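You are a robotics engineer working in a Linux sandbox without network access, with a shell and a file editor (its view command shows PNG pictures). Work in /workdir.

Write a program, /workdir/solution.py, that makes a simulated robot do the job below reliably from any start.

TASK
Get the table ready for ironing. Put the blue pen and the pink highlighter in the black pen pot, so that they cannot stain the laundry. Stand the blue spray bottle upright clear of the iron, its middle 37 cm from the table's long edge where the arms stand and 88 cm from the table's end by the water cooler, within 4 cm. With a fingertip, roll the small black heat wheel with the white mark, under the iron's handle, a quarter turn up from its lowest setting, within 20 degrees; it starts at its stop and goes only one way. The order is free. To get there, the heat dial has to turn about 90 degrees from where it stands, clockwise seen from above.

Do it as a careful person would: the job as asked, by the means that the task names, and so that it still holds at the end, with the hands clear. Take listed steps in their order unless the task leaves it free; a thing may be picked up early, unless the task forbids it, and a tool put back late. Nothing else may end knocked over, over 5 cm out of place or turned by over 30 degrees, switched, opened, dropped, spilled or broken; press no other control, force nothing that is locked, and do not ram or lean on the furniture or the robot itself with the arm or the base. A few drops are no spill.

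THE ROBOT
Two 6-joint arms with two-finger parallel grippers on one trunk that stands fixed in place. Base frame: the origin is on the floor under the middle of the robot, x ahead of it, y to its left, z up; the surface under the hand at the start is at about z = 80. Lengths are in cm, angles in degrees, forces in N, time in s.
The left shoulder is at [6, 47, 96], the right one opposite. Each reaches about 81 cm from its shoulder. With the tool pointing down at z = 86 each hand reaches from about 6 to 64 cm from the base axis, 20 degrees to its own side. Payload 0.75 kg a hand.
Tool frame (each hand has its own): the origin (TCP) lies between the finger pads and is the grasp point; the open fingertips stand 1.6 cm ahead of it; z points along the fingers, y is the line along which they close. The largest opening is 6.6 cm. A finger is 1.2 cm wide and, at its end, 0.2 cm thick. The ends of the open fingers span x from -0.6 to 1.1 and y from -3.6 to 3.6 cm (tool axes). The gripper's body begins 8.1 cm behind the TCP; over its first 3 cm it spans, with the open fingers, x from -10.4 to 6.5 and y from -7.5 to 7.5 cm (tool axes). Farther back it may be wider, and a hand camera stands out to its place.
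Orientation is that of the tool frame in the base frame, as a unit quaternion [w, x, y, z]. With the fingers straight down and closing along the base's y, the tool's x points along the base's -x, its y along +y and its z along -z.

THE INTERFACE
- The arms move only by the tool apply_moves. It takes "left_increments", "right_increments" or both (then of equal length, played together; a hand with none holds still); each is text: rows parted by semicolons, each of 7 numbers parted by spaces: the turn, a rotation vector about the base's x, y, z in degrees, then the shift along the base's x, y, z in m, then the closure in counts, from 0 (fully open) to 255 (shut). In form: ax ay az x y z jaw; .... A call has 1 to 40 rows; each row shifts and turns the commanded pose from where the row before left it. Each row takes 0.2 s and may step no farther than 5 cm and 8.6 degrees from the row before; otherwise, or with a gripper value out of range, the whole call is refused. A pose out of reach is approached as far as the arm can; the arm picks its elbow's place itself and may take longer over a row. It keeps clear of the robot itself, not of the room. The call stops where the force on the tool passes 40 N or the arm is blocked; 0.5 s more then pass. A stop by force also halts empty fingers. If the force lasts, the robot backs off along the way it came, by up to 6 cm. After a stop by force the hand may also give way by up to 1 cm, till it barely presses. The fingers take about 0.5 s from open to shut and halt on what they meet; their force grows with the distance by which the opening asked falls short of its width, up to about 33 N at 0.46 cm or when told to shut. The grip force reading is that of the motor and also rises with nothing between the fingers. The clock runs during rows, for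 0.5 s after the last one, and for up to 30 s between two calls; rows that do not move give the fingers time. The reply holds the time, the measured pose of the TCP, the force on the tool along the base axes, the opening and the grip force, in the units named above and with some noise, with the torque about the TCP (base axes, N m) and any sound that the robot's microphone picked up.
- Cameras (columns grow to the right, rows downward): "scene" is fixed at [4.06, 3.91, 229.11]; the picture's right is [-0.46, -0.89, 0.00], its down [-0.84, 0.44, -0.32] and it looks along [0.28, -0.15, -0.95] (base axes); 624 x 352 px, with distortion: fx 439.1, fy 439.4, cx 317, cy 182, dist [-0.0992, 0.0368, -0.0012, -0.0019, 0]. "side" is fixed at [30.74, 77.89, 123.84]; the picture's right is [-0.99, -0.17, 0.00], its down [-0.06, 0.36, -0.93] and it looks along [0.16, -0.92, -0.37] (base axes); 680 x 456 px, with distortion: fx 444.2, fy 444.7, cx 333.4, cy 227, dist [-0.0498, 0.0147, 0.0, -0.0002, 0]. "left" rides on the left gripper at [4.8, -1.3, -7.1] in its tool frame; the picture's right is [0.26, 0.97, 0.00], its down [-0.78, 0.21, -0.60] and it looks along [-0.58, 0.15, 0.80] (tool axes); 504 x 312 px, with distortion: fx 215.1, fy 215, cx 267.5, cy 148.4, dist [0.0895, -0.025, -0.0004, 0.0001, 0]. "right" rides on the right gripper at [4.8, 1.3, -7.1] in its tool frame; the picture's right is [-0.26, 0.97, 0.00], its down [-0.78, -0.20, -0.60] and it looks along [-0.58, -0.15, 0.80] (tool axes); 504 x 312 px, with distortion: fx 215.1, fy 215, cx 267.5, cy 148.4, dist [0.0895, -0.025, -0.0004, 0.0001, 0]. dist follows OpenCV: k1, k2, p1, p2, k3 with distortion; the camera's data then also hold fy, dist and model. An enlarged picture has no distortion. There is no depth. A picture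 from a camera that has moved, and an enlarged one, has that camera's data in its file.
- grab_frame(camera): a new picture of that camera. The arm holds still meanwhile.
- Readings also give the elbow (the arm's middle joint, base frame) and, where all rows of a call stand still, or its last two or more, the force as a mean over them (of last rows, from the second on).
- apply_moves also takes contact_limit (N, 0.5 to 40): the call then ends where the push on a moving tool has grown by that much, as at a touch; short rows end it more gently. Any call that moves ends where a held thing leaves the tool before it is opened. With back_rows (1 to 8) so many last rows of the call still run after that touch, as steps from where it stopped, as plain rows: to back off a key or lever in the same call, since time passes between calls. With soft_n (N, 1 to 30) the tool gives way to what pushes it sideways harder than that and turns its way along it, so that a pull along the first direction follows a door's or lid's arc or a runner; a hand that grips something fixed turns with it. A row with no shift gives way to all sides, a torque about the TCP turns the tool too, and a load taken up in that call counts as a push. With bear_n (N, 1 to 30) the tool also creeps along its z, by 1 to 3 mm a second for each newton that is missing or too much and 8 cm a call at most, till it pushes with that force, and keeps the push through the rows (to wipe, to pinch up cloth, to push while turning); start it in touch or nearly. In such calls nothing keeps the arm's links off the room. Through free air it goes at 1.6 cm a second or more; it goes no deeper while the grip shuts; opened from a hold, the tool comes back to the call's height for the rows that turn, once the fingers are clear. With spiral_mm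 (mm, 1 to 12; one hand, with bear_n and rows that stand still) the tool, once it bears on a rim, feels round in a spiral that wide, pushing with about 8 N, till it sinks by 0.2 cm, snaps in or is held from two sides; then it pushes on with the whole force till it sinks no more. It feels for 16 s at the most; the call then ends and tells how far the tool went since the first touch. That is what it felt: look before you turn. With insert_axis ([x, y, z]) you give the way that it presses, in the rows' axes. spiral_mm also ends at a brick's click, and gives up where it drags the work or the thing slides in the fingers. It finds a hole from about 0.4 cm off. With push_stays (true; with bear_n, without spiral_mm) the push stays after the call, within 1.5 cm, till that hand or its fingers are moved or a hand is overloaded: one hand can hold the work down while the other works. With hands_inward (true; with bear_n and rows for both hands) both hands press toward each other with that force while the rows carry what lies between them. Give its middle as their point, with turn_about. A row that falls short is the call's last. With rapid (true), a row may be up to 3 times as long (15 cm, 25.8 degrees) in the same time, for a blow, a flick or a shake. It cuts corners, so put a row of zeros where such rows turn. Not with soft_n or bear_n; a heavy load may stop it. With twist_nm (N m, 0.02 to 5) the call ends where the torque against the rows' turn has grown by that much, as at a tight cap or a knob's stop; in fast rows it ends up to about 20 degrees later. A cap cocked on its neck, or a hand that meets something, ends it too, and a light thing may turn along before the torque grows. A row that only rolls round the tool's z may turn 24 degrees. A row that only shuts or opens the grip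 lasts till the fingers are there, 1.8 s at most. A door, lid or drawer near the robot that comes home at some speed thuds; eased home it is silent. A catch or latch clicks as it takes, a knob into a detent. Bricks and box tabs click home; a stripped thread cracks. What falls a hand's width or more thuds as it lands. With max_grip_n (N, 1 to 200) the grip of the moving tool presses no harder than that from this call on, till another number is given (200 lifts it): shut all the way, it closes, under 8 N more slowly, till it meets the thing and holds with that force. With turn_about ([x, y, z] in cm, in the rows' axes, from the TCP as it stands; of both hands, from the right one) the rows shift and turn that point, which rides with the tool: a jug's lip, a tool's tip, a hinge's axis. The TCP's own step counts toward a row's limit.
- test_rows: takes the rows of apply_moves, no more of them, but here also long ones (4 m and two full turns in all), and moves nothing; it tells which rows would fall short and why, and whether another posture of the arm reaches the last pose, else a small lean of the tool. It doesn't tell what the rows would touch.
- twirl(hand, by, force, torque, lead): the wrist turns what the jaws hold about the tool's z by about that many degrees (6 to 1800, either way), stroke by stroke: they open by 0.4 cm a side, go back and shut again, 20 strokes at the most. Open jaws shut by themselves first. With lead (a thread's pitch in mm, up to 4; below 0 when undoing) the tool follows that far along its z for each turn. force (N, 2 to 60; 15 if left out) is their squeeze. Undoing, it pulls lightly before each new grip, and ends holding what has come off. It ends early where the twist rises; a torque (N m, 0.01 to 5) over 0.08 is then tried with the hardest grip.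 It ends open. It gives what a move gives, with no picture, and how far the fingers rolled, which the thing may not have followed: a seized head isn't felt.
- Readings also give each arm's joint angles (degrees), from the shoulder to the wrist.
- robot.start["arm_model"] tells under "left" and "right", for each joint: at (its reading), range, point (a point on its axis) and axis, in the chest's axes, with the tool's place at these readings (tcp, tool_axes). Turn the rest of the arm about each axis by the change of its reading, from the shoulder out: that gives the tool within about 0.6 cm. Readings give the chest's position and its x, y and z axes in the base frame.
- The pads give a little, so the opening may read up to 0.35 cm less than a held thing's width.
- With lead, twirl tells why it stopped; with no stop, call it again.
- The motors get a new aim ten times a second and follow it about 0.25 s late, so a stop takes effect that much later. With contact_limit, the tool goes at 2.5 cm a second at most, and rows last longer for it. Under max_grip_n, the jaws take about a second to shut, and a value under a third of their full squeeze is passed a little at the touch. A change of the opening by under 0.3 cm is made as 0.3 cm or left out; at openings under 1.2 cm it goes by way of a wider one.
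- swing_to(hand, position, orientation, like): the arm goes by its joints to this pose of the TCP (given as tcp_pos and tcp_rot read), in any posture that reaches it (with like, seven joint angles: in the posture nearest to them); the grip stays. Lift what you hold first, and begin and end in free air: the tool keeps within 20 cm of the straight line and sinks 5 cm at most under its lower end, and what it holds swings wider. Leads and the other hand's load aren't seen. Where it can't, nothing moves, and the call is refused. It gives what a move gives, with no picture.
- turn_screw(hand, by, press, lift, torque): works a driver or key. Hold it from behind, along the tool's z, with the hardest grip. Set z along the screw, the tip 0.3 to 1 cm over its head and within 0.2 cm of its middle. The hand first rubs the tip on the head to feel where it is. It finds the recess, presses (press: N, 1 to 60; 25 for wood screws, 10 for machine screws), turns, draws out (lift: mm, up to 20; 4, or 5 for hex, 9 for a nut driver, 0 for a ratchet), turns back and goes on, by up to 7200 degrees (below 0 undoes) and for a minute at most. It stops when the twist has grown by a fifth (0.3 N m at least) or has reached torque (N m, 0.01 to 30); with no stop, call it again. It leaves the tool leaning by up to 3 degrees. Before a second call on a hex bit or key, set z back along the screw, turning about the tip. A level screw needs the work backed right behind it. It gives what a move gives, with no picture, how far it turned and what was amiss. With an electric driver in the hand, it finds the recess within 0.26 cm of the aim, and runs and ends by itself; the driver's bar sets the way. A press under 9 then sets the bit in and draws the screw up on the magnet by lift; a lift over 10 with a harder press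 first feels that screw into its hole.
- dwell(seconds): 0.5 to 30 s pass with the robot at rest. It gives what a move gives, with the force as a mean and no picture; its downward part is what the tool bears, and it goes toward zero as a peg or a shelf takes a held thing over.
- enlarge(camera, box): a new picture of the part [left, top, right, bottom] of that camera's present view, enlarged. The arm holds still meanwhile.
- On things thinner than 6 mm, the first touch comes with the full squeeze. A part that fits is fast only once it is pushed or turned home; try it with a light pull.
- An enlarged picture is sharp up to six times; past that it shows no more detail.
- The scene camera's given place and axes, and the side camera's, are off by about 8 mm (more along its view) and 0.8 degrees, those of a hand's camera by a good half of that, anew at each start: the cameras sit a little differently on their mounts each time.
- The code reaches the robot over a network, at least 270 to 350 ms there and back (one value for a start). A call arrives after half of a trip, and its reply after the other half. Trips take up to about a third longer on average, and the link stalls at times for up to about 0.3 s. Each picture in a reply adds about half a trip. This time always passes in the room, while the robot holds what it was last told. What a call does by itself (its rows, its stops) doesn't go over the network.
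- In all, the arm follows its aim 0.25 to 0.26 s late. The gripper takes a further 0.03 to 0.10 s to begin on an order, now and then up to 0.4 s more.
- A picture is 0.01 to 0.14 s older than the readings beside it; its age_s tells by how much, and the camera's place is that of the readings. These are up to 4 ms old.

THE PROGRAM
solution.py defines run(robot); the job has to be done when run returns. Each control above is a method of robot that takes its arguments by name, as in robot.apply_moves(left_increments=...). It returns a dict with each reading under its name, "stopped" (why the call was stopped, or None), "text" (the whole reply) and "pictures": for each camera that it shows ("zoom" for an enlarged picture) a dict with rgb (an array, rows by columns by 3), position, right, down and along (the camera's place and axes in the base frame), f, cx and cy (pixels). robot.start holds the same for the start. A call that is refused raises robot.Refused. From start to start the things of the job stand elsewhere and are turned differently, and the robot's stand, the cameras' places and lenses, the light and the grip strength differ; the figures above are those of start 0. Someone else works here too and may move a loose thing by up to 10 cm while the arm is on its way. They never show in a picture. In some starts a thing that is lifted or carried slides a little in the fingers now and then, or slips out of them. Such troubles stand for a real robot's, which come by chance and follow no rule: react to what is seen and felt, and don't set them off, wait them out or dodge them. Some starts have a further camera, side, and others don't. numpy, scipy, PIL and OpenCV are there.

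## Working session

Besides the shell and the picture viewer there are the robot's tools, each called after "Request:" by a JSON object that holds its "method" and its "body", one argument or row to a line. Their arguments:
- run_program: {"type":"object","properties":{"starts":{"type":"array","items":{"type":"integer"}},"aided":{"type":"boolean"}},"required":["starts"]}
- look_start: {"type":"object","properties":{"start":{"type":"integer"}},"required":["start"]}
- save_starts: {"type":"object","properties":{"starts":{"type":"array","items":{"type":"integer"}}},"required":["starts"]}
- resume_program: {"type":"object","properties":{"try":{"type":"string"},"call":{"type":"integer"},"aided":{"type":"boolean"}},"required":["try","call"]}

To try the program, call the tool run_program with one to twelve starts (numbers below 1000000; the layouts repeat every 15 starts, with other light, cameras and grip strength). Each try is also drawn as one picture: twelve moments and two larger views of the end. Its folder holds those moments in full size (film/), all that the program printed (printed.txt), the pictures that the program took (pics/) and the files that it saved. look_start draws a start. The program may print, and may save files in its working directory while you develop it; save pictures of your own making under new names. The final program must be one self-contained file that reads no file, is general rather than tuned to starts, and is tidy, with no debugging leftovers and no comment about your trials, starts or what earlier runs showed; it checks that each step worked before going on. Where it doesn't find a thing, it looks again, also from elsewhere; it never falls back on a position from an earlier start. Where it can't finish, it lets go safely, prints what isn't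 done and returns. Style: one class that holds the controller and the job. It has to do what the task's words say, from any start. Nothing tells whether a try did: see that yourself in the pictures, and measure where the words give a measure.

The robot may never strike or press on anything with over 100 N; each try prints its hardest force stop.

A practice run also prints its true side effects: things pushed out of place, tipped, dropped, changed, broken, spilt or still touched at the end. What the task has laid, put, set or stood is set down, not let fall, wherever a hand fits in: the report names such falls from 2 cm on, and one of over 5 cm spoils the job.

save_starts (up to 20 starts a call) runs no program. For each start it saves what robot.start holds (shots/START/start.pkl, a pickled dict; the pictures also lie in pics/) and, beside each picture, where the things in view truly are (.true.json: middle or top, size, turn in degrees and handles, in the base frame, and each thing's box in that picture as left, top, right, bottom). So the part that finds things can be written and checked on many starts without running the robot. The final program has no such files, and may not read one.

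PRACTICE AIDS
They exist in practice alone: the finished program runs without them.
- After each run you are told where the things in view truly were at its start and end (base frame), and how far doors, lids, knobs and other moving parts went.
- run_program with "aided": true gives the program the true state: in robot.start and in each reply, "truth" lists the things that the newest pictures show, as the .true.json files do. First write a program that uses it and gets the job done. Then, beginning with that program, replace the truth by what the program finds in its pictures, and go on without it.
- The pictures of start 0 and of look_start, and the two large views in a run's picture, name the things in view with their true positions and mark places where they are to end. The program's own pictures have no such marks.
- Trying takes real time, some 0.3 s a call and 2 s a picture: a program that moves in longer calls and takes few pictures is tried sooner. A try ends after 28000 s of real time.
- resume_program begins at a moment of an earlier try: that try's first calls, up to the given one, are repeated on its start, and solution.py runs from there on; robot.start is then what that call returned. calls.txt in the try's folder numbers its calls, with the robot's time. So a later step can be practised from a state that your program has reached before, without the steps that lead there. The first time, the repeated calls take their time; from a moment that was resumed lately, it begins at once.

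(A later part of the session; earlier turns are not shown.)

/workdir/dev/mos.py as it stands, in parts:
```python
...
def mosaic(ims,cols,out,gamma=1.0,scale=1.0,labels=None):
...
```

```bash
cd /workdir; cat dev/base0.py dev/e2.py dev/mos.py summ.py; cat dev/tips.py
```

```text
import pickle, time
import numpy as np, cv2
from scipy.spatial.transform import Rotation as Rot, Slerp

def q2R(q): return Rot.from_quat([q[1],q[2],q[3],q[0]]).as_matrix()
def toolR(az, pitch, roll=0.0):
    """az: heading of the tool z; pitch: degrees below the horizon; roll 0: tool x down / towards the robot"""
    a,p=np.radians(az),np.radians(pitch)
    z=np.array([np.cos(a)*np.cos(p),np.sin(a)*np.cos(p),-np.sin(p)])
    y=np.array([-np.sin(a),np.cos(a),0]); x=np.cross(y,z)
    return np.stack([x,y,z],1)@Rot.from_euler('z',roll,degrees=True).as_matrix()

class X:
    def __init__(s,robot):
        s.robot=robot; s.last=robot.start; s.log=[]
        s.cmd={h:s.pose(h) for h in('left','right')}; s.jaw={'left':0,'right':0}
        s.keep('start',robot.start)
    def keep(s,tag,r):
        d={k:v for k,v in r.items() if k!='pictures'}
        d['pictures']={c:dict(p) for c,p in r.get('pictures',{}).items()}
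        d['tag']=tag; d['cmd']={h:(c[0].copy(),c[1].copy()) for h,c in s.cmd.items()}
        s.log.append(d)
        if 'left_tcp_pos' in r: s.last=r
        return r
    def say(s,*a): print(*a,file=open('dbg.txt','a'))
    def save(s): pickle.dump(s.log,open('log.pkl','wb'))
    def pose(s,h): return np.array(s.last[h+'_tcp_pos'],float),q2R(s.last[h+'_tcp_rot'])
    def rows(s,h,p,R,jaw,step=3.0,turn=6.0):
        p0,R0=s.cmd[h]; rv=Rot.from_matrix(R@R0.T).as_rotvec(degrees=True); d=np.asarray(p,float)-p0
        n=int(max(1,np.ceil(np.linalg.norm(d)/step),np.ceil(np.linalg.norm(rv)/turn)))
        return [' '.join('%.5f'%v for v in [*(rv/n),*(d/n/100)])+' %d'%jaw]*n
    def move(s,h,p=None,R=None,jaw=None,step=3.0,turn=6.0,hold=0,tag='',**kw):
        p=s.cmd[h][0] if p is None else np.asarray(p,float); R=s.cmd[h][1] if R is None else R
        jaw=s.jaw[h] if jaw is None else jaw; s.jaw[h]=jaw
        rows=s.rows(h,p,R,jaw,step,turn)+['0 0 0 0 0 0 %d'%jaw]*hold
        for i in range(0,len(rows),40):
            r=s.robot.apply_moves(**{h+'_increments':';'.join(rows[i:i+40])},**kw)
            if r['stopped']: break
        s.cmd[h]=(p,R); s.keep('move '+tag,r)
        pm,Rm=s.pose(h)
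        s.say('move',h,tag,'t',r['time'],'cmd',p.round(2),'err',(pm-p).round(2),'rot',Rot.from_matrix(Rm@R.T).as_rotvec(degrees=True).round(1),'F',r[h+'_wrist_force'],'w',r[h+'_gripper_width'],r[h+'_grasp_force'],'q',r[h+'_joint angles'],'stop',r['stopped'],list(r.get('pictures',{})))
        return r
    def swing(s,h,p,R,like=None,tag=''):
        q=Rot.from_matrix(R).as_quat(); kw={} if like is None else dict(like=list(like))
        try: r=s.robot.swing_to(hand=h,position=[float(v) for v in p],orientation=[float(v) for v in (q[3],q[0],q[1],q[2])],**kw)
        except s.robot.Refused as e: s.say('refused',e); return
        s.cmd[h]=(np.array(p,float),R); s.keep('move '+tag,r); pm,Rm=s.pose(h)
        s.say('swing',h,tag,'t',r['time'],'cmd',np.round(p,2),'err',(pm-p).round(2),'rot',Rot.from_matrix(Rm@R.T).as_rotvec(degrees=True).round(1),'F',r[h+'_wrist_force'],'q',r[h+'_joint angles'],'stop',r['stopped'],r['text'].split('\n')[0],r['text'].split('\n')[-1])
    def grab(s,c,tag=''): return s.keep('grab '+c+' '+tag,s.robot.grab_frame(camera=c))
    def zoom(s,c,box,tag=''): return s.keep('zoom '+c+' '+tag,s.robot.enlarge(camera=c,box=[int(v) for v in box]))
def project(P,pic):
    P=np.atleast_2d(P)-pic['position']; x=P@pic['right']/(P@pic['along']); y=P@pic['down']/(P@pic['along'])
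    k1,k2,p1,p2,k3=pic.get('dist',np.zeros(5)); r2=x*x+y*y; g=1+k1*r2+k2*r2*r2+k3*r2**3
    return np.stack([pic['f']*(x*g+2*p1*x*y+p2*(r2+2*x*x))+pic['cx'],pic.get('fy',pic['f'])*(y*g+p1*(r2+2*y*y)+2*p2*x*y)+pic['cy']],1)
def run(robot):
    s=X(robot)
    try:
        T={t['name']:t for t in robot.start['truth']}
        B=np.array(T['blue spray bottle']['centre']); o=B-[51,-5,86.9]
        s.move('left',[22,45,112],toolR(0,90)); s.move('right',[22,-50,112],toolR(0,90))
        pic=s.grab('scene')['pictures']['scene']
        for x,y in((40,-30),(40,0),(40,30),(70,-30),(70,0),(70,30)):
            u,v=project(np.array([x,y,80.])+o,pic)[0]
            u=np.clip(u,110,514); v=np.clip(v,62,290)
            s.zoom('scene',[u-110,v-62,u+110,v+62])
        rng=np.random.default_rng(1)
        for h,sh,sg in(('right',np.array([6,-47.]),1),('left',np.array([6,47.]),-1)):
            poses=[]
            for r,a,z,p,roll in[(36,30,112,90,0),(36,30,112,90,90),(36,30,112,90,-90),(44,35,104,90,0),(52,40,104,90,0),(52,40,104,80,60),(52,40,104,80,-60),(44,35,104,70,-120),(50,35,108,60,-165),(56,35,106,45,-165),(64,35,106,35,-165),(64,20,106,45,-165),(56,20,106,45,-90),(56,35,108,60,0),(62,35,108,70,0),(56,35,106,45,90),(56,35,106,45,165),(64,25,106,35,165),(44,25,104,80,140),(44,25,95,90,0),(36,30,112,90,0)]:
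                az=sg*a; P=np.r_[sh+r*np.array([np.cos(np.radians(az)),np.sin(np.radians(az))]),z]
                s.move(h,P,toolR(az,p,roll*sg),step=4,turn=8,hold=1); s.grab(h)
            s.move(h,np.r_[sh+[16,0],112],toolR(0,90))
    finally: s.save()
import cv2,numpy as np,sys
def mosaic(ims,cols,out,gamma=1.0,scale=1.0,labels=None):
    ims=[cv2.imread(i) if isinstance(i,str) else i for i in ims]
    if scale!=1: ims=[cv2.resize(i,None,fx=scale,fy=scale,interpolation=cv2.INTER_AREA if scale<1 else cv2.INTER_CUBIC) for i in ims]
    h=max(i.shape[0] for i in ims); w=max(i.shape[1] for i in ims)
    rows=(len(ims)+cols-1)//cols
    M=np.zeros((rows*h,cols*w,3),np.uint8)
    for k,i in enumerate(ims):
        if i.ndim==2: i=cv2.cvtColor(i,cv2.COLOR_GRAY2BGR)
        i=(255*(i/255.)**gamma).astype(np.uint8)
        if labels: cv2.putText(i,str(labels[k]),(3,14),0,0.5,(0,255,255),1)
        M[k//cols*h:k//cols*h+i.shape[0],k%cols*w:k%cols*w+i.shape[1]]=i
    cv2.imwrite(out,M)
if __name__=='__main__':
    out,cols,g,sc=sys.argv[1:5]; f=sys.argv[5:]
    mosaic(f,int(cols),out,float(g),float(sc),[x.split('/')[-1][:-4] for x in f])
import json,pickle,glob,sys
import numpy as np
for s in sorted(int(x.split('/')[1]) for x in glob.glob('shots/*')):
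    T={}
    for f in glob.glob(f'shots/{s}/pics/*.true.json'):
        for t in json.load(open(f))['things']: T.setdefault(t['name'],t)
    st=pickle.load(open(f'shots/{s}/start.pkl','rb'))
    print(s, list(st['pictures']), st['pictures']['scene']['position'], st['pictures']['scene']['rgb'].shape, 'side',st['pictures'].get('side',{}).get('position'), st['left_tcp_pos'], st['right_tcp_pos'], st['chest position'])
    for n in ['packing table','heat dial','pen','highlighter','pen pot','blue spray bottle','spray head']:
        t=T.get(n)
        if t: print('    ',n, t.get('centre',t.get('top')), t.get('size'), t.get('yaw'), t.get('tilt'), t.get('now',''))
    print('     others',[n for n in T if n not in ['packing table','heat dial','pen','highlighter','pen pot','blue spray bottle','spray head']])
import sys,pickle,glob,json; sys.path.insert(0,'dev')
from base0 import *; from mos import mosaic
from scipy.optimize import least_squares
np.set_printoptions(precision=2,suppress=True,linewidth=200)
res={'left':[],'right':[]}; vis=[]
for s in sorted(int(x.split('/')[1]) for x in glob.glob('shots/*')):
    st=pickle.load(open(f'shots/{s}/start.pkl','rb'))
    for h in res:
        pic=st['pictures'][h]; p=np.array(st[h+'_tcp_pos']); R=q2R(st[h+'_tcp_rot'])
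        g=pic['rgb'].max(2).astype(np.float32); g=cv2.resize(g,None,fx=4,fy=4,interpolation=cv2.INTER_LINEAR)
        m=(g<75).astype(np.uint8); m=cv2.morphologyEx(m,cv2.MORPH_OPEN,np.ones((5,5))); out=[]
        for side in(-1,1):
            uv=project(p+R@np.array([[.6,side*3.3,1.6],[.6,side*2.3,1.6],[1.6,side*3.3,1.6]]).T.T@np.eye(3) if 0 else p+np.array([[.6,side*3.3,1.6],[.6,side*2.3,1.6],[1.6,side*3.3,1.6]])@R.T,pic)
            u=lambda v:v/np.linalg.norm(v); d=u(uv[1]-uv[0])*.5+u(uv[2]-uv[0])
            P=(np.argwhere(m)[:,::-1]+.5)/4-.5; P=P[np.linalg.norm(P-uv[0],axis=1)<45]
            out.append(P[np.argmax(P@d)] if len(P) else uv[0])
        res[h].append((pic,p,R,np.array(out)))
        if s<12:
            im=pic['rgb'][40:170,120:400,::-1].copy()
            for q in out: cv2.circle(im,(int(round(q[0]))-120,int(round(q[1]))-40),3,(0,0,255))
            vis.append(im)
mosaic(vis,6,'v/a.png')
for h in res:
    f=lambda x:np.concatenate([(project(p+np.array([[x[0],-3.3,x[1]],[x[0],3.3,x[1]]])@R.T,pic)-o).ravel() for pic,p,R,o in res[h]])
    r=least_squares(f,[.6,1.6],loss='soft_l1',f_scale=5); print(h,r.x,r.fun.reshape(-1,4).mean(0),r.fun.reshape(-1,4).std(0))
    print(np.array([R.T@(pic['position']-p) for pic,p,R,o in res[h]]).std(0))
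    ts=[]
    for pic,p,R,o in res[h]:
        r=least_squares(lambda t:(project(p-R@t+np.array([[.6,-3.3,1.6],[.6,3.3,1.6]])@R.T,pic)-o).ravel(),np.zeros(3)); ts.append(np.r_[r.x,np.abs(r.fun).max()])
    print(np.median(ts,0),np.std(ts,0),np.abs(ts).max(0))
```

View /workdir/start0/pics/000_scene.png

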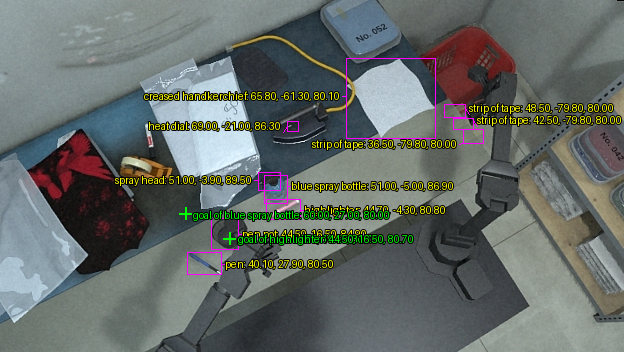

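View /workdir/start0/pics/000_side.png

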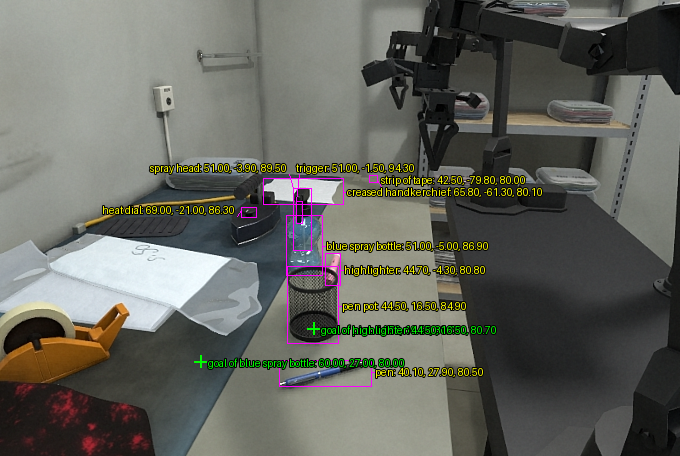

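```bash
cd /workdir; python summ.py | head -130 | cut -c1-200; cat shots/0/pics/000_scene.true.json | head -c 3500
```

```text
0 ['scene', 'right', 'left', 'side'] [  4.06   3.91 229.11] (352, 624, 3) side [ 30.74  77.89 123.84] [26.9, 10.93, 109.11] [34.09, -70.38, 107.9] [-0.0, -0.01, 96.0]
     packing table [84.0, 17.0, 80.0] [192.0, 59.0] -90.0 None 
     heat dial [69.0, -21.0, 86.3] None None None 0.0
     pen [40.1, 27.9, 80.5] [14.2, 1.2, 1.0] -149.0 0 
     highlighter [44.7, -4.3, 80.8] [12.2, 1.7, 1.7] 91.0 0 
     pen pot [44.5, 16.5, 84.9] [8.0, 8.0, 9.8] 171.0 0 
     blue spray bottle [51.0, -5.0, 86.9] [7.6, 7.6, 13.8] -90.0 0 
     spray head [51.0, -3.9, 89.5] [7.2, 3.1, 17.2] -90.0 0 
     others ['strip of tape', 'trigger', 'creased handkerchief']
1 ['scene', 'right', 'left', 'side'] [ 34.67 -52.21 196.37] (352, 624, 3) side [ 78.55  60.49 121.37] [28.73, 3.75, 109.03] [27.65, -76.4, 107.97] [-0.0, 0.0, 95.98]
     packing table [84.0, 7.0, 80.0] [192.0, 59.0] -90.0 None 
     heat dial [69.0, -31.0, 86.3] None None None 0.0
     pen [38.6, 15.6, 80.5] [14.2, 1.2, 1.0] -73.0 0 
     highlighter [33.5, -22.8, 80.8] [12.2, 1.7, 1.7] 52.0 0 
     pen pot [46.0, -3.5, 84.9] [8.0, 8.0, 9.8] 37.0 0 
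     blue spray bottle [51.0, -15.0, 86.9] [7.6, 7.6, 13.8] -90.0 0 
     spray head [51.0, -13.9, 89.5] [7.2, 3.1, 17.2] -90.0 0 
     others ['trigger', 'strip of tape']
2 ['scene', 'right', 'left', 'side'] [ 32.36 -24.34 206.49] (352, 624, 3) side [ 77.43  72.3  144.11] [26.33, 12.2, 109.21] [32.76, -71.8, 107.76] [0.01, -0.0, 95.99]
     packing table [84.0, 17.0, 80.0] [192.0, 59.0] -90.0 None 
     heat dial [69.0, -21.0, 86.3] None None None 0.0
     pen [48.3, 34.1, 80.5] [14.2, 1.2, 1.0] 100.0 0 
     highlighter [31.9, -21.3, 80.8] [12.2, 1.7, 1.7] -103.0 0 
     pen pot [42.4, 8.4, 84.9] [8.0, 8.0, 9.8] 173.0 0 
     blue spray bottle [51.0, -5.0, 86.9] [7.6, 7.6, 13.8] -90.0 0 
     spray head [51.0, -3.9, 89.5] [7.2, 3.1, 17.2] -90.0 0 
     others ['strip of tape', 'trigger', 'creased handkerchief']
3 ['scene', 'right', 'left', 'side'] [ 28.48 -37.82 201.56] (352, 624, 3) side [ 20.92  78.86 126.96] [31.36, 16.54, 109.17] [32.36, -72.26, 108.06] [-0.01, 0.01, 95.99]
     packing table [84.0, 17.0, 80.0] [192.0, 59.0] -90.0 None 
     heat dial [69.0, -21.0, 86.3] None None None 0.0
     pen [48.5, 29.4, 80.5] [14.2, 1.2, 1.0] 98.0 0 
     highlighter [42.8, -30.4, 80.8] [12.2, 1.7, 1.7] 5.0 0 
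     pen pot [45.2, 15.0, 84.9] [8.0, 8.0, 9.8] -173.0 0 
     blue spray bottle [51.0, -5.0, 86.9] [7.6, 7.6, 13.8] -90.0 0 
     spray head [51.0, -3.9, 89.5] [7.2, 3.1, 17.2] -90.0 0 
     others ['strip of tape', 'trigger']
4 ['scene', 'right', 'left', 'side'] [ 36.28 -56.56 196.03] (352, 624, 3) side [ 88.99  57.51 139.94] [27.19, 10.08, 109.19] [32.4, -72.19, 107.86] [0.0, 0.02, 96.02]
     packing table [84.0, 17.0, 80.0] [192.0, 59.0] -90.0 None 
     heat dial [69.0, -21.0, 86.3] None None None 0.0
     pen [33.5, 23.2, 80.5] [14.2, 1.2, 1.0] 124.0 0 
     highlighter [36.4, -15.0, 80.8] [12.2, 1.7, 1.7] 23.0 0 
     pen pot [43.5, 7.8, 84.9] [8.0, 8.0, 9.8] 118.0 0 
     blue spray bottle [51.0, -5.0, 86.9] [7.6, 7.6, 13.8] -90.0 0 
     spray head [51.0, -3.9, 89.5] [7.2, 3.1, 17.2] -90.0 0 
     others ['strip of tape', 'trigger']
5 ['scene', 'right', 'left', 'side'] [ 34.08 -25.42 197.71] (352, 624, 3) side [ -50.37 -109.07  133.53] [27.23, 10.12, 109.11] [29.86, -74.7, 107.94] [0.0, 0.0, 96.01]
     packing table [89.0, 12.0, 80.0] [192.0, 59.0] -90.0 None 
     heat dial [74.0, -26.0, 86.3] None None None 0.0
     pen [37.7, 16.8, 80.5] [14.2, 1.2, 1.0] 22.0 0 
     highlighter [40.7, -25.3, 80.8] [12.2, 1.7, 1.7] 51.0 0 
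     pen pot [48.1, 4.1, 84.9] [8.0, 8.0, 9.8] -78.0 0 
     blue spray bottle [56.0, -10.0, 86.9] [7.6, 7.6, 13.8] -90.0 0 
     spray head [56.0, -8.9, 89.5] [7.2, 3.1, 17.2] -90.0 0 
     others ['strip of tape', 'trigger']
6 ['scene', 'right', 'left', 'side'] [ 32.42   6.59 195.26] (352, 624, 3) side [  0.87  96.56 143.47] [26.25, 12.29, 109.18] [33.36, -71.16, 107.89] [0.0, 0.01, 96.01]
     packing table [89.0, 17.0, 80.0] [192.0, 59.0] -90.0 None 
     heat dial [74.0, -21.0, 86.3] None None None 0.0
     pen [42.1, 24.8, 80.5] [14.2, 1.2, 1.0] -168.0 0 
     highlighter [41.6, -9.4, 80.8] [12.2, 1.7, 1.7] 13.0 0 
     pen pot [42.8, 14.1, 84.9] [8.0, 8.0, 9.8] 65.0 0 
     blue spray bottle [56.0, -5.0, 86.9] [7.6, 7.6, 13.8] -90.0 0 
     spray head [56.0, -3.9, 89.5] [7.2, 3.1, 17.2] -90.0 0 
     others ['strip of tape', 'trigger']
7 ['scene', 'right', 'left', 'side'] [ 39.67 -40.19 198.47] (352, 624, 3) side [100.24  43.51 138.3 ] [28.67, 4.71, 109.02] [27.11, -76.81, 108.32] [-0.03, -0.0, 95.99]
     packing table [84.0, 7.0, 80.0] [192.0, 59.0] -90.0 None 
     heat dial [69.0, -31.0, 86.3] None None None 0.0
     pen [37.8, 14.4, 80.5] [14.2, 1.2, 1.0] -5.0 0 
     highlighter [53.3, -31.8, 80.8] [12.2, 1.7, 1.7] 97.0 0 
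     pen pot [44.2, -3.4, 84.9] [8.0, 8.0, 9.8] -83.0 0 
     blue spray bottle [51.0, -15.0, 86.9] [7.6, 7.6, 13.8] -90.0 0 
     spray head [51.0, -13.9, 89.5] [7.2, 3.1, 17.2] -90.0 0 
     others ['trigger', 'strip of tape']
8 ['scene', 'right', 'left', 'side'] [ 34.98  22.92 196.55] (352, 624, 3) side [ 94.08  62.46 141.57] [26.73, 11.32, 109.14] [32.27, -72.26, 108.03] [0.01, -0.01, 96.0]
     packing table [84.0, 17.0, 80.0] [192.0, 59.0] -90.0 None 
     heat dial [69.0, -21.0, 86.3] None None None 0.0
     pen [49.9, 32.4, 80.5] [14.2, 1.2, 1.0] -43.0 0 
     highlighter [42.5, -32.4, 80.8] [12.2, 1.7, 1.7] -176.0 0 
     pen pot [40.9, 12.8, 84.9] [8.0, 8.0, 9.8] -137.0 0 
     blue spray bottle [51.0, -5.0, 86.9] [7.6, 7.6, 13.8] -90.0 0 
     spray head [51.0, -3.9, 89.5] [7.2, 3.1, 17.2] -90.0 0 
     others ['strip of tape', 'trigger']
9 ['scene', 'right', 'left', 'side'] [ 40.23 -47.46 197.73] (352, 624, 3) side [103.44 -85.76 142.26] [27.03, 10.61, 109.12] [25.29, -65.68, 111.16] [-0.0, -0.0, 96.0]
     packing table [89.0, 17.0, 80.0] [192.0, 59.0] -90.0 None 
     heat dial [74.0, -21.0, 86.3] None None None 0.0
     pen [47.2, 36.9, 80.5] [14.2, 1.2, 1.0] 42.0 0 
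     highlighter [41.7, -26.9, 80.8] [12.2, 1.7, 1.7] -30.0 0 
     pen pot [46.6, 2.4, 84.9] [8.0, 8.0, 9.8] 5.0 0 
     blue spray bottle [56.0, -5.0, 86.9] [7.6, 7.6, 13.8] -90.0 0 
     spray head [56.0, -3.9, 89.5] [7.2, 3.1, 17.2] -90.0 0 
     others ['trigger', 'strip of tape']
10 ['scene', 'right', 'left', 'side'] [ 19.03 -35.41 197.73] (352, 624, 3) side [ 24.85  71.76 138.34] [26.86, 11.06, 109.16] [33.08, -71.46, 107.83] [0.01, -0.01, 96.0]
     packing table [84.0, 22.0, 80.0] [192.0, 59.0] -90.0 None 
     heat dial [69.0, -16.0, 86.3] None None None 0.0
     pen [41.4, 21.9, 80.5] [14.2, 1.2, 1.0] -171.0 0 
     highlighter [41.1, -22.3, 80.8] [12.2, 1.7, 1.7] 35.0 0 
     pen pot [40.6, 5.6, 84.9] [8.0, 8.0, 9.8] 172.0 0 
     blue spray bottle [51.0, 0.0, 86.9] [7.6, 7.6, 13.8] -90.0 0 
     spray head [51.0, 1.1, 89.5] [7.2, 3.1, 17.2] -90.0 0 
     others ['strip of tape', 'trigger']
11 ['scene', 'right', 'left', 'side'] [ 32.45  10.76 189.55] (352, 624, 3) side [100.55  83.34 144.35] [27.56, 9.13, 109.1] [24.11, -66.85, 113.36] [-0.0, 0.01, 95.99]
     packing table [84.0, 12.0, 80.0] [192.0, 59.0] -90.0 None 
     heat dial [69.0, -26.0, 86.3] None None None 0.0
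     pen [44.6, 19.0, 80.5] [14.2, 1.2, 1.0] -6.0 0 
     highlighter [34.0, -20.4, 80.8] [12.2, 1.7, 1.7] 111.0 0 
     pen pot [48.6, 9.2, 84.9] [8.0, 8.0, 9.8] 148.0 0 
     blue spray bottle [51.0, -10.0, 86.9] [7.6, 7.6, 13.8] -90.0 0 
     spray head [51.0, -8.9, 89.5] [7.2, 3.1, 17.2] -90.0 0 
     others ['trigger', 'strip of tape']
12 ['scene', 'right', 'left', 'side'] [ 31.98  -6.59 207.32] (352, 624, 3) side [  1.36  84.54 125.57] [30.14, 18.69, 109.2] [35.29, -68.76, 107.74] [0.0, 0.0, 96.01]
     packing table [84.0, 22.0, 80.0] [192.0, 59.0] -90.0 None 
     heat dial [69.0, -16.0, 86.3] None None None 0.0
     pen [43.8, 39.8, 80.5] [14.2, 1.2, 1.0] -98.0 0 
     highlighter [35.6, -17.6, 80.8] [12.2, 1.7, 1.7] 159.0 0 
     pen pot [43.7, 17.8, 84.9] [8.0, 8.0, 9.8] -73.0 0 
     blue spray bottle [51.0, 0.0, 86.9] [7.6, 7.6, 13.8] -90.0 0 
     spray head [51.0, 1.1, 89.5] [7.2, 3.1, 17.2] -90.0 0 
     others ['strip of tape', 'trigger', 'creased handkerchief']
13 ['scene', 'right', 'left', 'side'] [ 38.99 -16.3  203.09] (352, 624, 3) side [ 18.28  75.4  127.77] [26.14, 12.65, 112.58] [33.01, -71.55, 107.84] [-0.01, 0.01, 95.99]
     packing table [89.0, 17.0, 80.0] [192.0, 59.0] -90.0 None 
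     heat dial [74.0, -21.0, 86.3] None None None 0.0
     pen [49.8, 29.6, 80.5] [14.2, 1.2, 1.0] 44.0 0 
     highlighter [46.6, -14.7, 80.8] [12.2, 1.7, 1.7] -153.0 0 
     pen pot [45.0, 10.2, 84.9] [8.0, 8.0, 9.8] -14.0 0 
     blue spray bottle [56.0, -5.0, 86.9] [7.6, 7.6, 13.8] -90.0 0 
     spray head [56.0, -3.9, 89.5] [7.2, 3.1, 17.2] -90.0 0 
     others ['strip of tape', 'trigger']
14 ['scene', 'right', 'left', 'side'] [ 30.95 -11.79 203.3 ] (352, 624, 3) side [  5.39  71.44 134.09] [27.18, 10.27, 111.84] [32.36, -72.28, 108.01] [0.01, -0.0, 96.01]
     packing table [84.0, 17.0, 80.0] [192.0, 59.0] -90.0 None 
     heat dial [69.0, -21.0, 86.3] None None None 0.0
     pen [49.6, 26.9, 80.5] [14.2, 1.2, 1.0] 89.0 0 
{"time_s": 0.0, "things": [{"name": "heat dial", "centre": [69.0, -21.0, 86.3], "handles": [[69.0, -21.0, 86.5]], "moves": "turns", "axis": [0.0, 0.0, -1.0], "pivot": [69.0, -21.0, 85.2], "now": 0.0, "shut_open": [0.0, 210.0], "box": [287, 121, 298, 131]}, {"name": "pen", "centre": [40.1, 27.9, 80.5], "size": [14.2, 1.2, 1.0], "yaw": -149.0, "tilt": 0, "foot_top_z": [80.0, 81.0], "box": [187, 252, 221, 274]}, {"name": "pen pot", "centre": [44.5, 16.5, 84.9], "size": [8.0, 8.0, 9.8], "yaw": 171.0, "tilt": 0, "foot_top_z": [80.0, 89.8], "box": [211, 218, 238, 249]}, {"name": "highlighter", "centre": [44.7, -4.3, 80.8], "size": [12.2, 1.7, 1.7], "yaw": 91.0, "tilt": 0, "foot_top_z": [80.0, 81.7], "box": [266, 199, 300, 219]}, {"name": "blue spray bottle", "centre": [51.0, -5.0, 86.9], "size": [7.6, 7.6, 13.8], "yaw": -90.0, "tilt": 0, "foot_top_z": [80.0, 93.8], "box": [264, 175, 287, 203]}, {"name": "packing table", "top": [84.0, 17.0, 80.0], "size": [192.0, 59.0], "yaw": -90.0}, {"name": "strip of tape", "centre": [36.5, -79.8, 80.0], "size": [9.0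, 2.4, 0.0], "yaw": -90.0, "tilt": 0, "foot_top_z": [79.9, 80.0], "box": [463, 129, 483, 143]}, {"name": "trigger", "centre": [51.0, -1.5, 94.3], "handles": [[51.0, -0.9, 93.5]], "moves": "turns", "axis": [-1.0, 0.0, 0.0], "pivot": [51.0, -2.1, 96.3], "now": -0.0, "shut_open": [0.0, 20.0]}, {"name": "strip of tape", "centre": [42.5, -79.8, 80.0], "size": [9.0, 2.4, 0.0], "yaw": -90.0, "tilt": 0, "foot_top_z": [79.9, 80.0], "box": [453, 118, 473, 129]}, {"name": "spray head", "centre": [51.0, -3.9, 89.5], "size": [7.2, 3.1, 17.2], "yaw": -90.0, "tilt": 0, "foot_top_z": [80.9, 98.1], "box": [258, 172, 280, 190]}, {"name": "strip of tape", "centre": [48.5, -79.8, 80.0], "size": [9.0, 2.4, 0.0], "yaw": -90.0, "tilt": 0, "foot_top_z": [79.9, 80.0], "box": [444, 104, 465, 117]}, {"name": "creased handkerchief", "centre": [65.8, -61.3, 80.1], "corners": [[78.2, -73.1, 80.1], [77.3, -48.2, 80.1], [51.8, -48.6, 80.1], [52.7, -73.4, 80.2]], "top_z": 80.4, "own_corners": [[51.8, -48.6, 80.1], [52.7, -73.4, 80.2], [78.2, -73.1, 80.1], [77.3, -48.2, 80.1]], "lies_open": 1.0, "box": [346, 58, 435, 138]}]}Traceback (most recent call last):
  File "/workdir/summ.py", line 11, in <module>
    if t: print('    ',n, t.get('centre',t.get('top')), t.get('size'), t.get('yaw'), t.get('tilt'), t.get('now',''))
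          ~~~~~^^^^^^^^^^^^^^^^^^^^^^^^^^^^^^^^^^^^^^^^^^^^^^^^^^^^^^^^^^^^^^^^^^^^^^^^^^^^^^^^^^^^^^^^^^^^^^^^^^^^^
BrokenPipeError: [Errno 32] Broken pipe
```

```bash
cd /workdir; ls runs/002_start7 runs/002_start7/pics | head -80; ls runs/003_start3/pics | head -80; ls runs/004_start1/pics | head -60
```

```text
runs/002_start7:
calls.txt
film
film.png
log.pkl
pics
printed.txt
solution.py

runs/002_start7/pics:
000_left.json
000_left.png
000_right.json
000_right.png
000_scene.json
000_scene.png
000_side.json
000_side.png
001_zoom.json
001_zoom.png
002_zoom.json
002_zoom.png
003_zoom.json
003_zoom.png
004_zoom.json
004_zoom.png
006_right.json
006_right.png
046_right.json
046_right.png
049_right.json
049_right.png
050_side.json
050_side.png
053_right.json
053_right.png
054_side.json
054_side.png
057_right.json
057_right.png
058_side.json
058_side.png
060_right.json
060_right.png
061_side.json
061_side.png
062_zoom.json
062_zoom.png
063_zoom.json
063_zoom.png
000_left.json
000_left.png
000_right.json
000_right.png
000_scene.json
000_scene.png
000_side.json
000_side.png
004_scene.json
004_scene.png
005_zoom.json
005_zoom.png
006_zoom.json
006_zoom.png
007_zoom.json
007_zoom.png
008_zoom.json
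008_zoom.png
009_zoom.json
009_zoom.png
010_zoom.json
010_zoom.png
013_right.json
013_right.png
015_right.json
015_right.png
018_right.json
018_right.png
020_right.json
020_right.png
023_right.json
023_right.png
025_right.json
025_right.png
028_right.json
028_right.png
030_right.json
030_right.png
033_right.json
033_right.png
035_right.json
035_right.png
037_right.json
037_right.png
040_right.json
040_right.png
042_right.json
042_right.png
045_right.json
045_right.png
047_right.json
047_right.png
050_right.json
050_right.png
052_right.json
052_right.png
055_right.json
055_right.png
057_right.json
057_right.png
060_right.json
060_right.png
062_right.json
062_right.png
066_left.json
066_left.png
069_left.json
069_left.png
072_left.json
072_left.png
074_left.json
074_left.png
077_left.json
077_left.png
079_left.json
079_left.png
082_left.json
082_left.png
084_left.json
084_left.png
000_left.json
000_left.png
000_right.json
000_right.png
000_scene.json
000_scene.png
000_side.json
000_side.png
002_zoom.json
002_zoom.png
004_zoom.json
004_zoom.png
007_zoom.json
007_zoom.png
008_zoom.json
008_zoom.png
012_side.json
012_side.png
041_left.json
041_left.png
043_left.json
043_left.png
046_left.json
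046_left.png
047_scene.json
047_scene.png
```

```bash
cd /workdir/runs/002_start7/pics; python ../../../dev/mos.py /workdir/v/a.png 3 0.8 1 001_zoom.png 002_zoom.png 003_zoom.png 004_zoom.png 049_right.png 053_right.png 057_right.png 060_right.png 063_zoom.png
```

```text
(no output)
```

View /workdir/v/a.png

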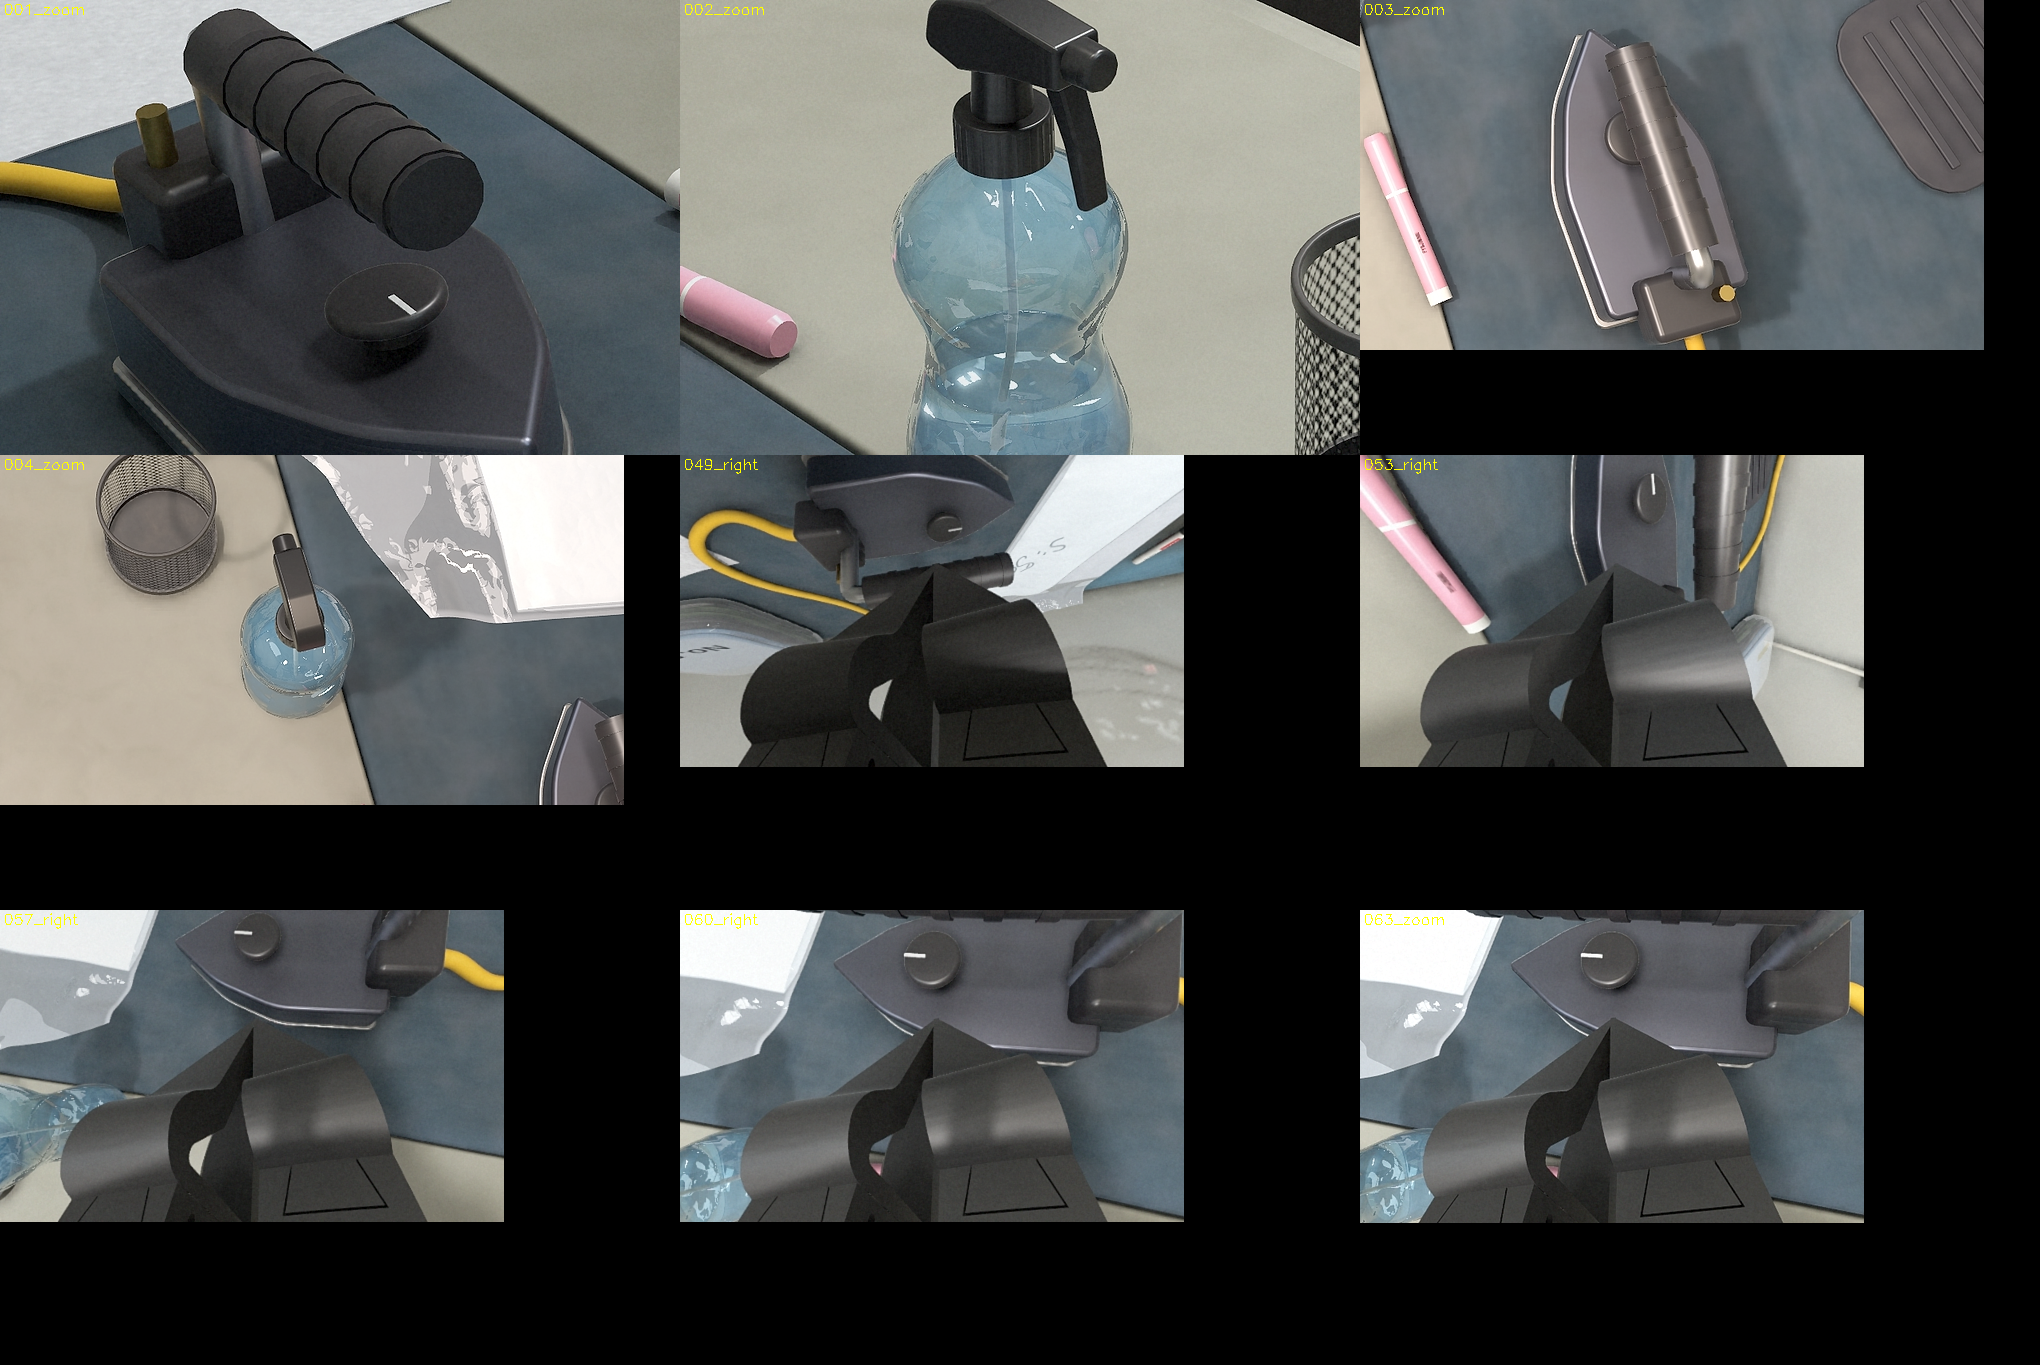

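```bash
cd /workdir; cat > dev/t1.py <<'E'
import sys,pickle; sys.path.insert(0,'dev')
import numpy as np,cv2
from mos import mosaic
ims=[]
for s in (3,4,13):
    log=pickle.load(open(f'runs/003_start{s}/log.pkl','rb'))
    for h in('left','right'):
        v=[d['pictures'][h]['rgb'] for d in log if d['tag'].startswith('grab '+h)]
        v=[v[i] for i in [0,2,5,9,10,11,17]]
        ims.append(np.max(v,0)[...,::-1].copy()); 
        ims.append(np.sort(v,0)[4][...,::-1].copy()); 
mosaic(ims,4,'v/a.png')
E
python dev/t1.py
```

```text
(no output)
```

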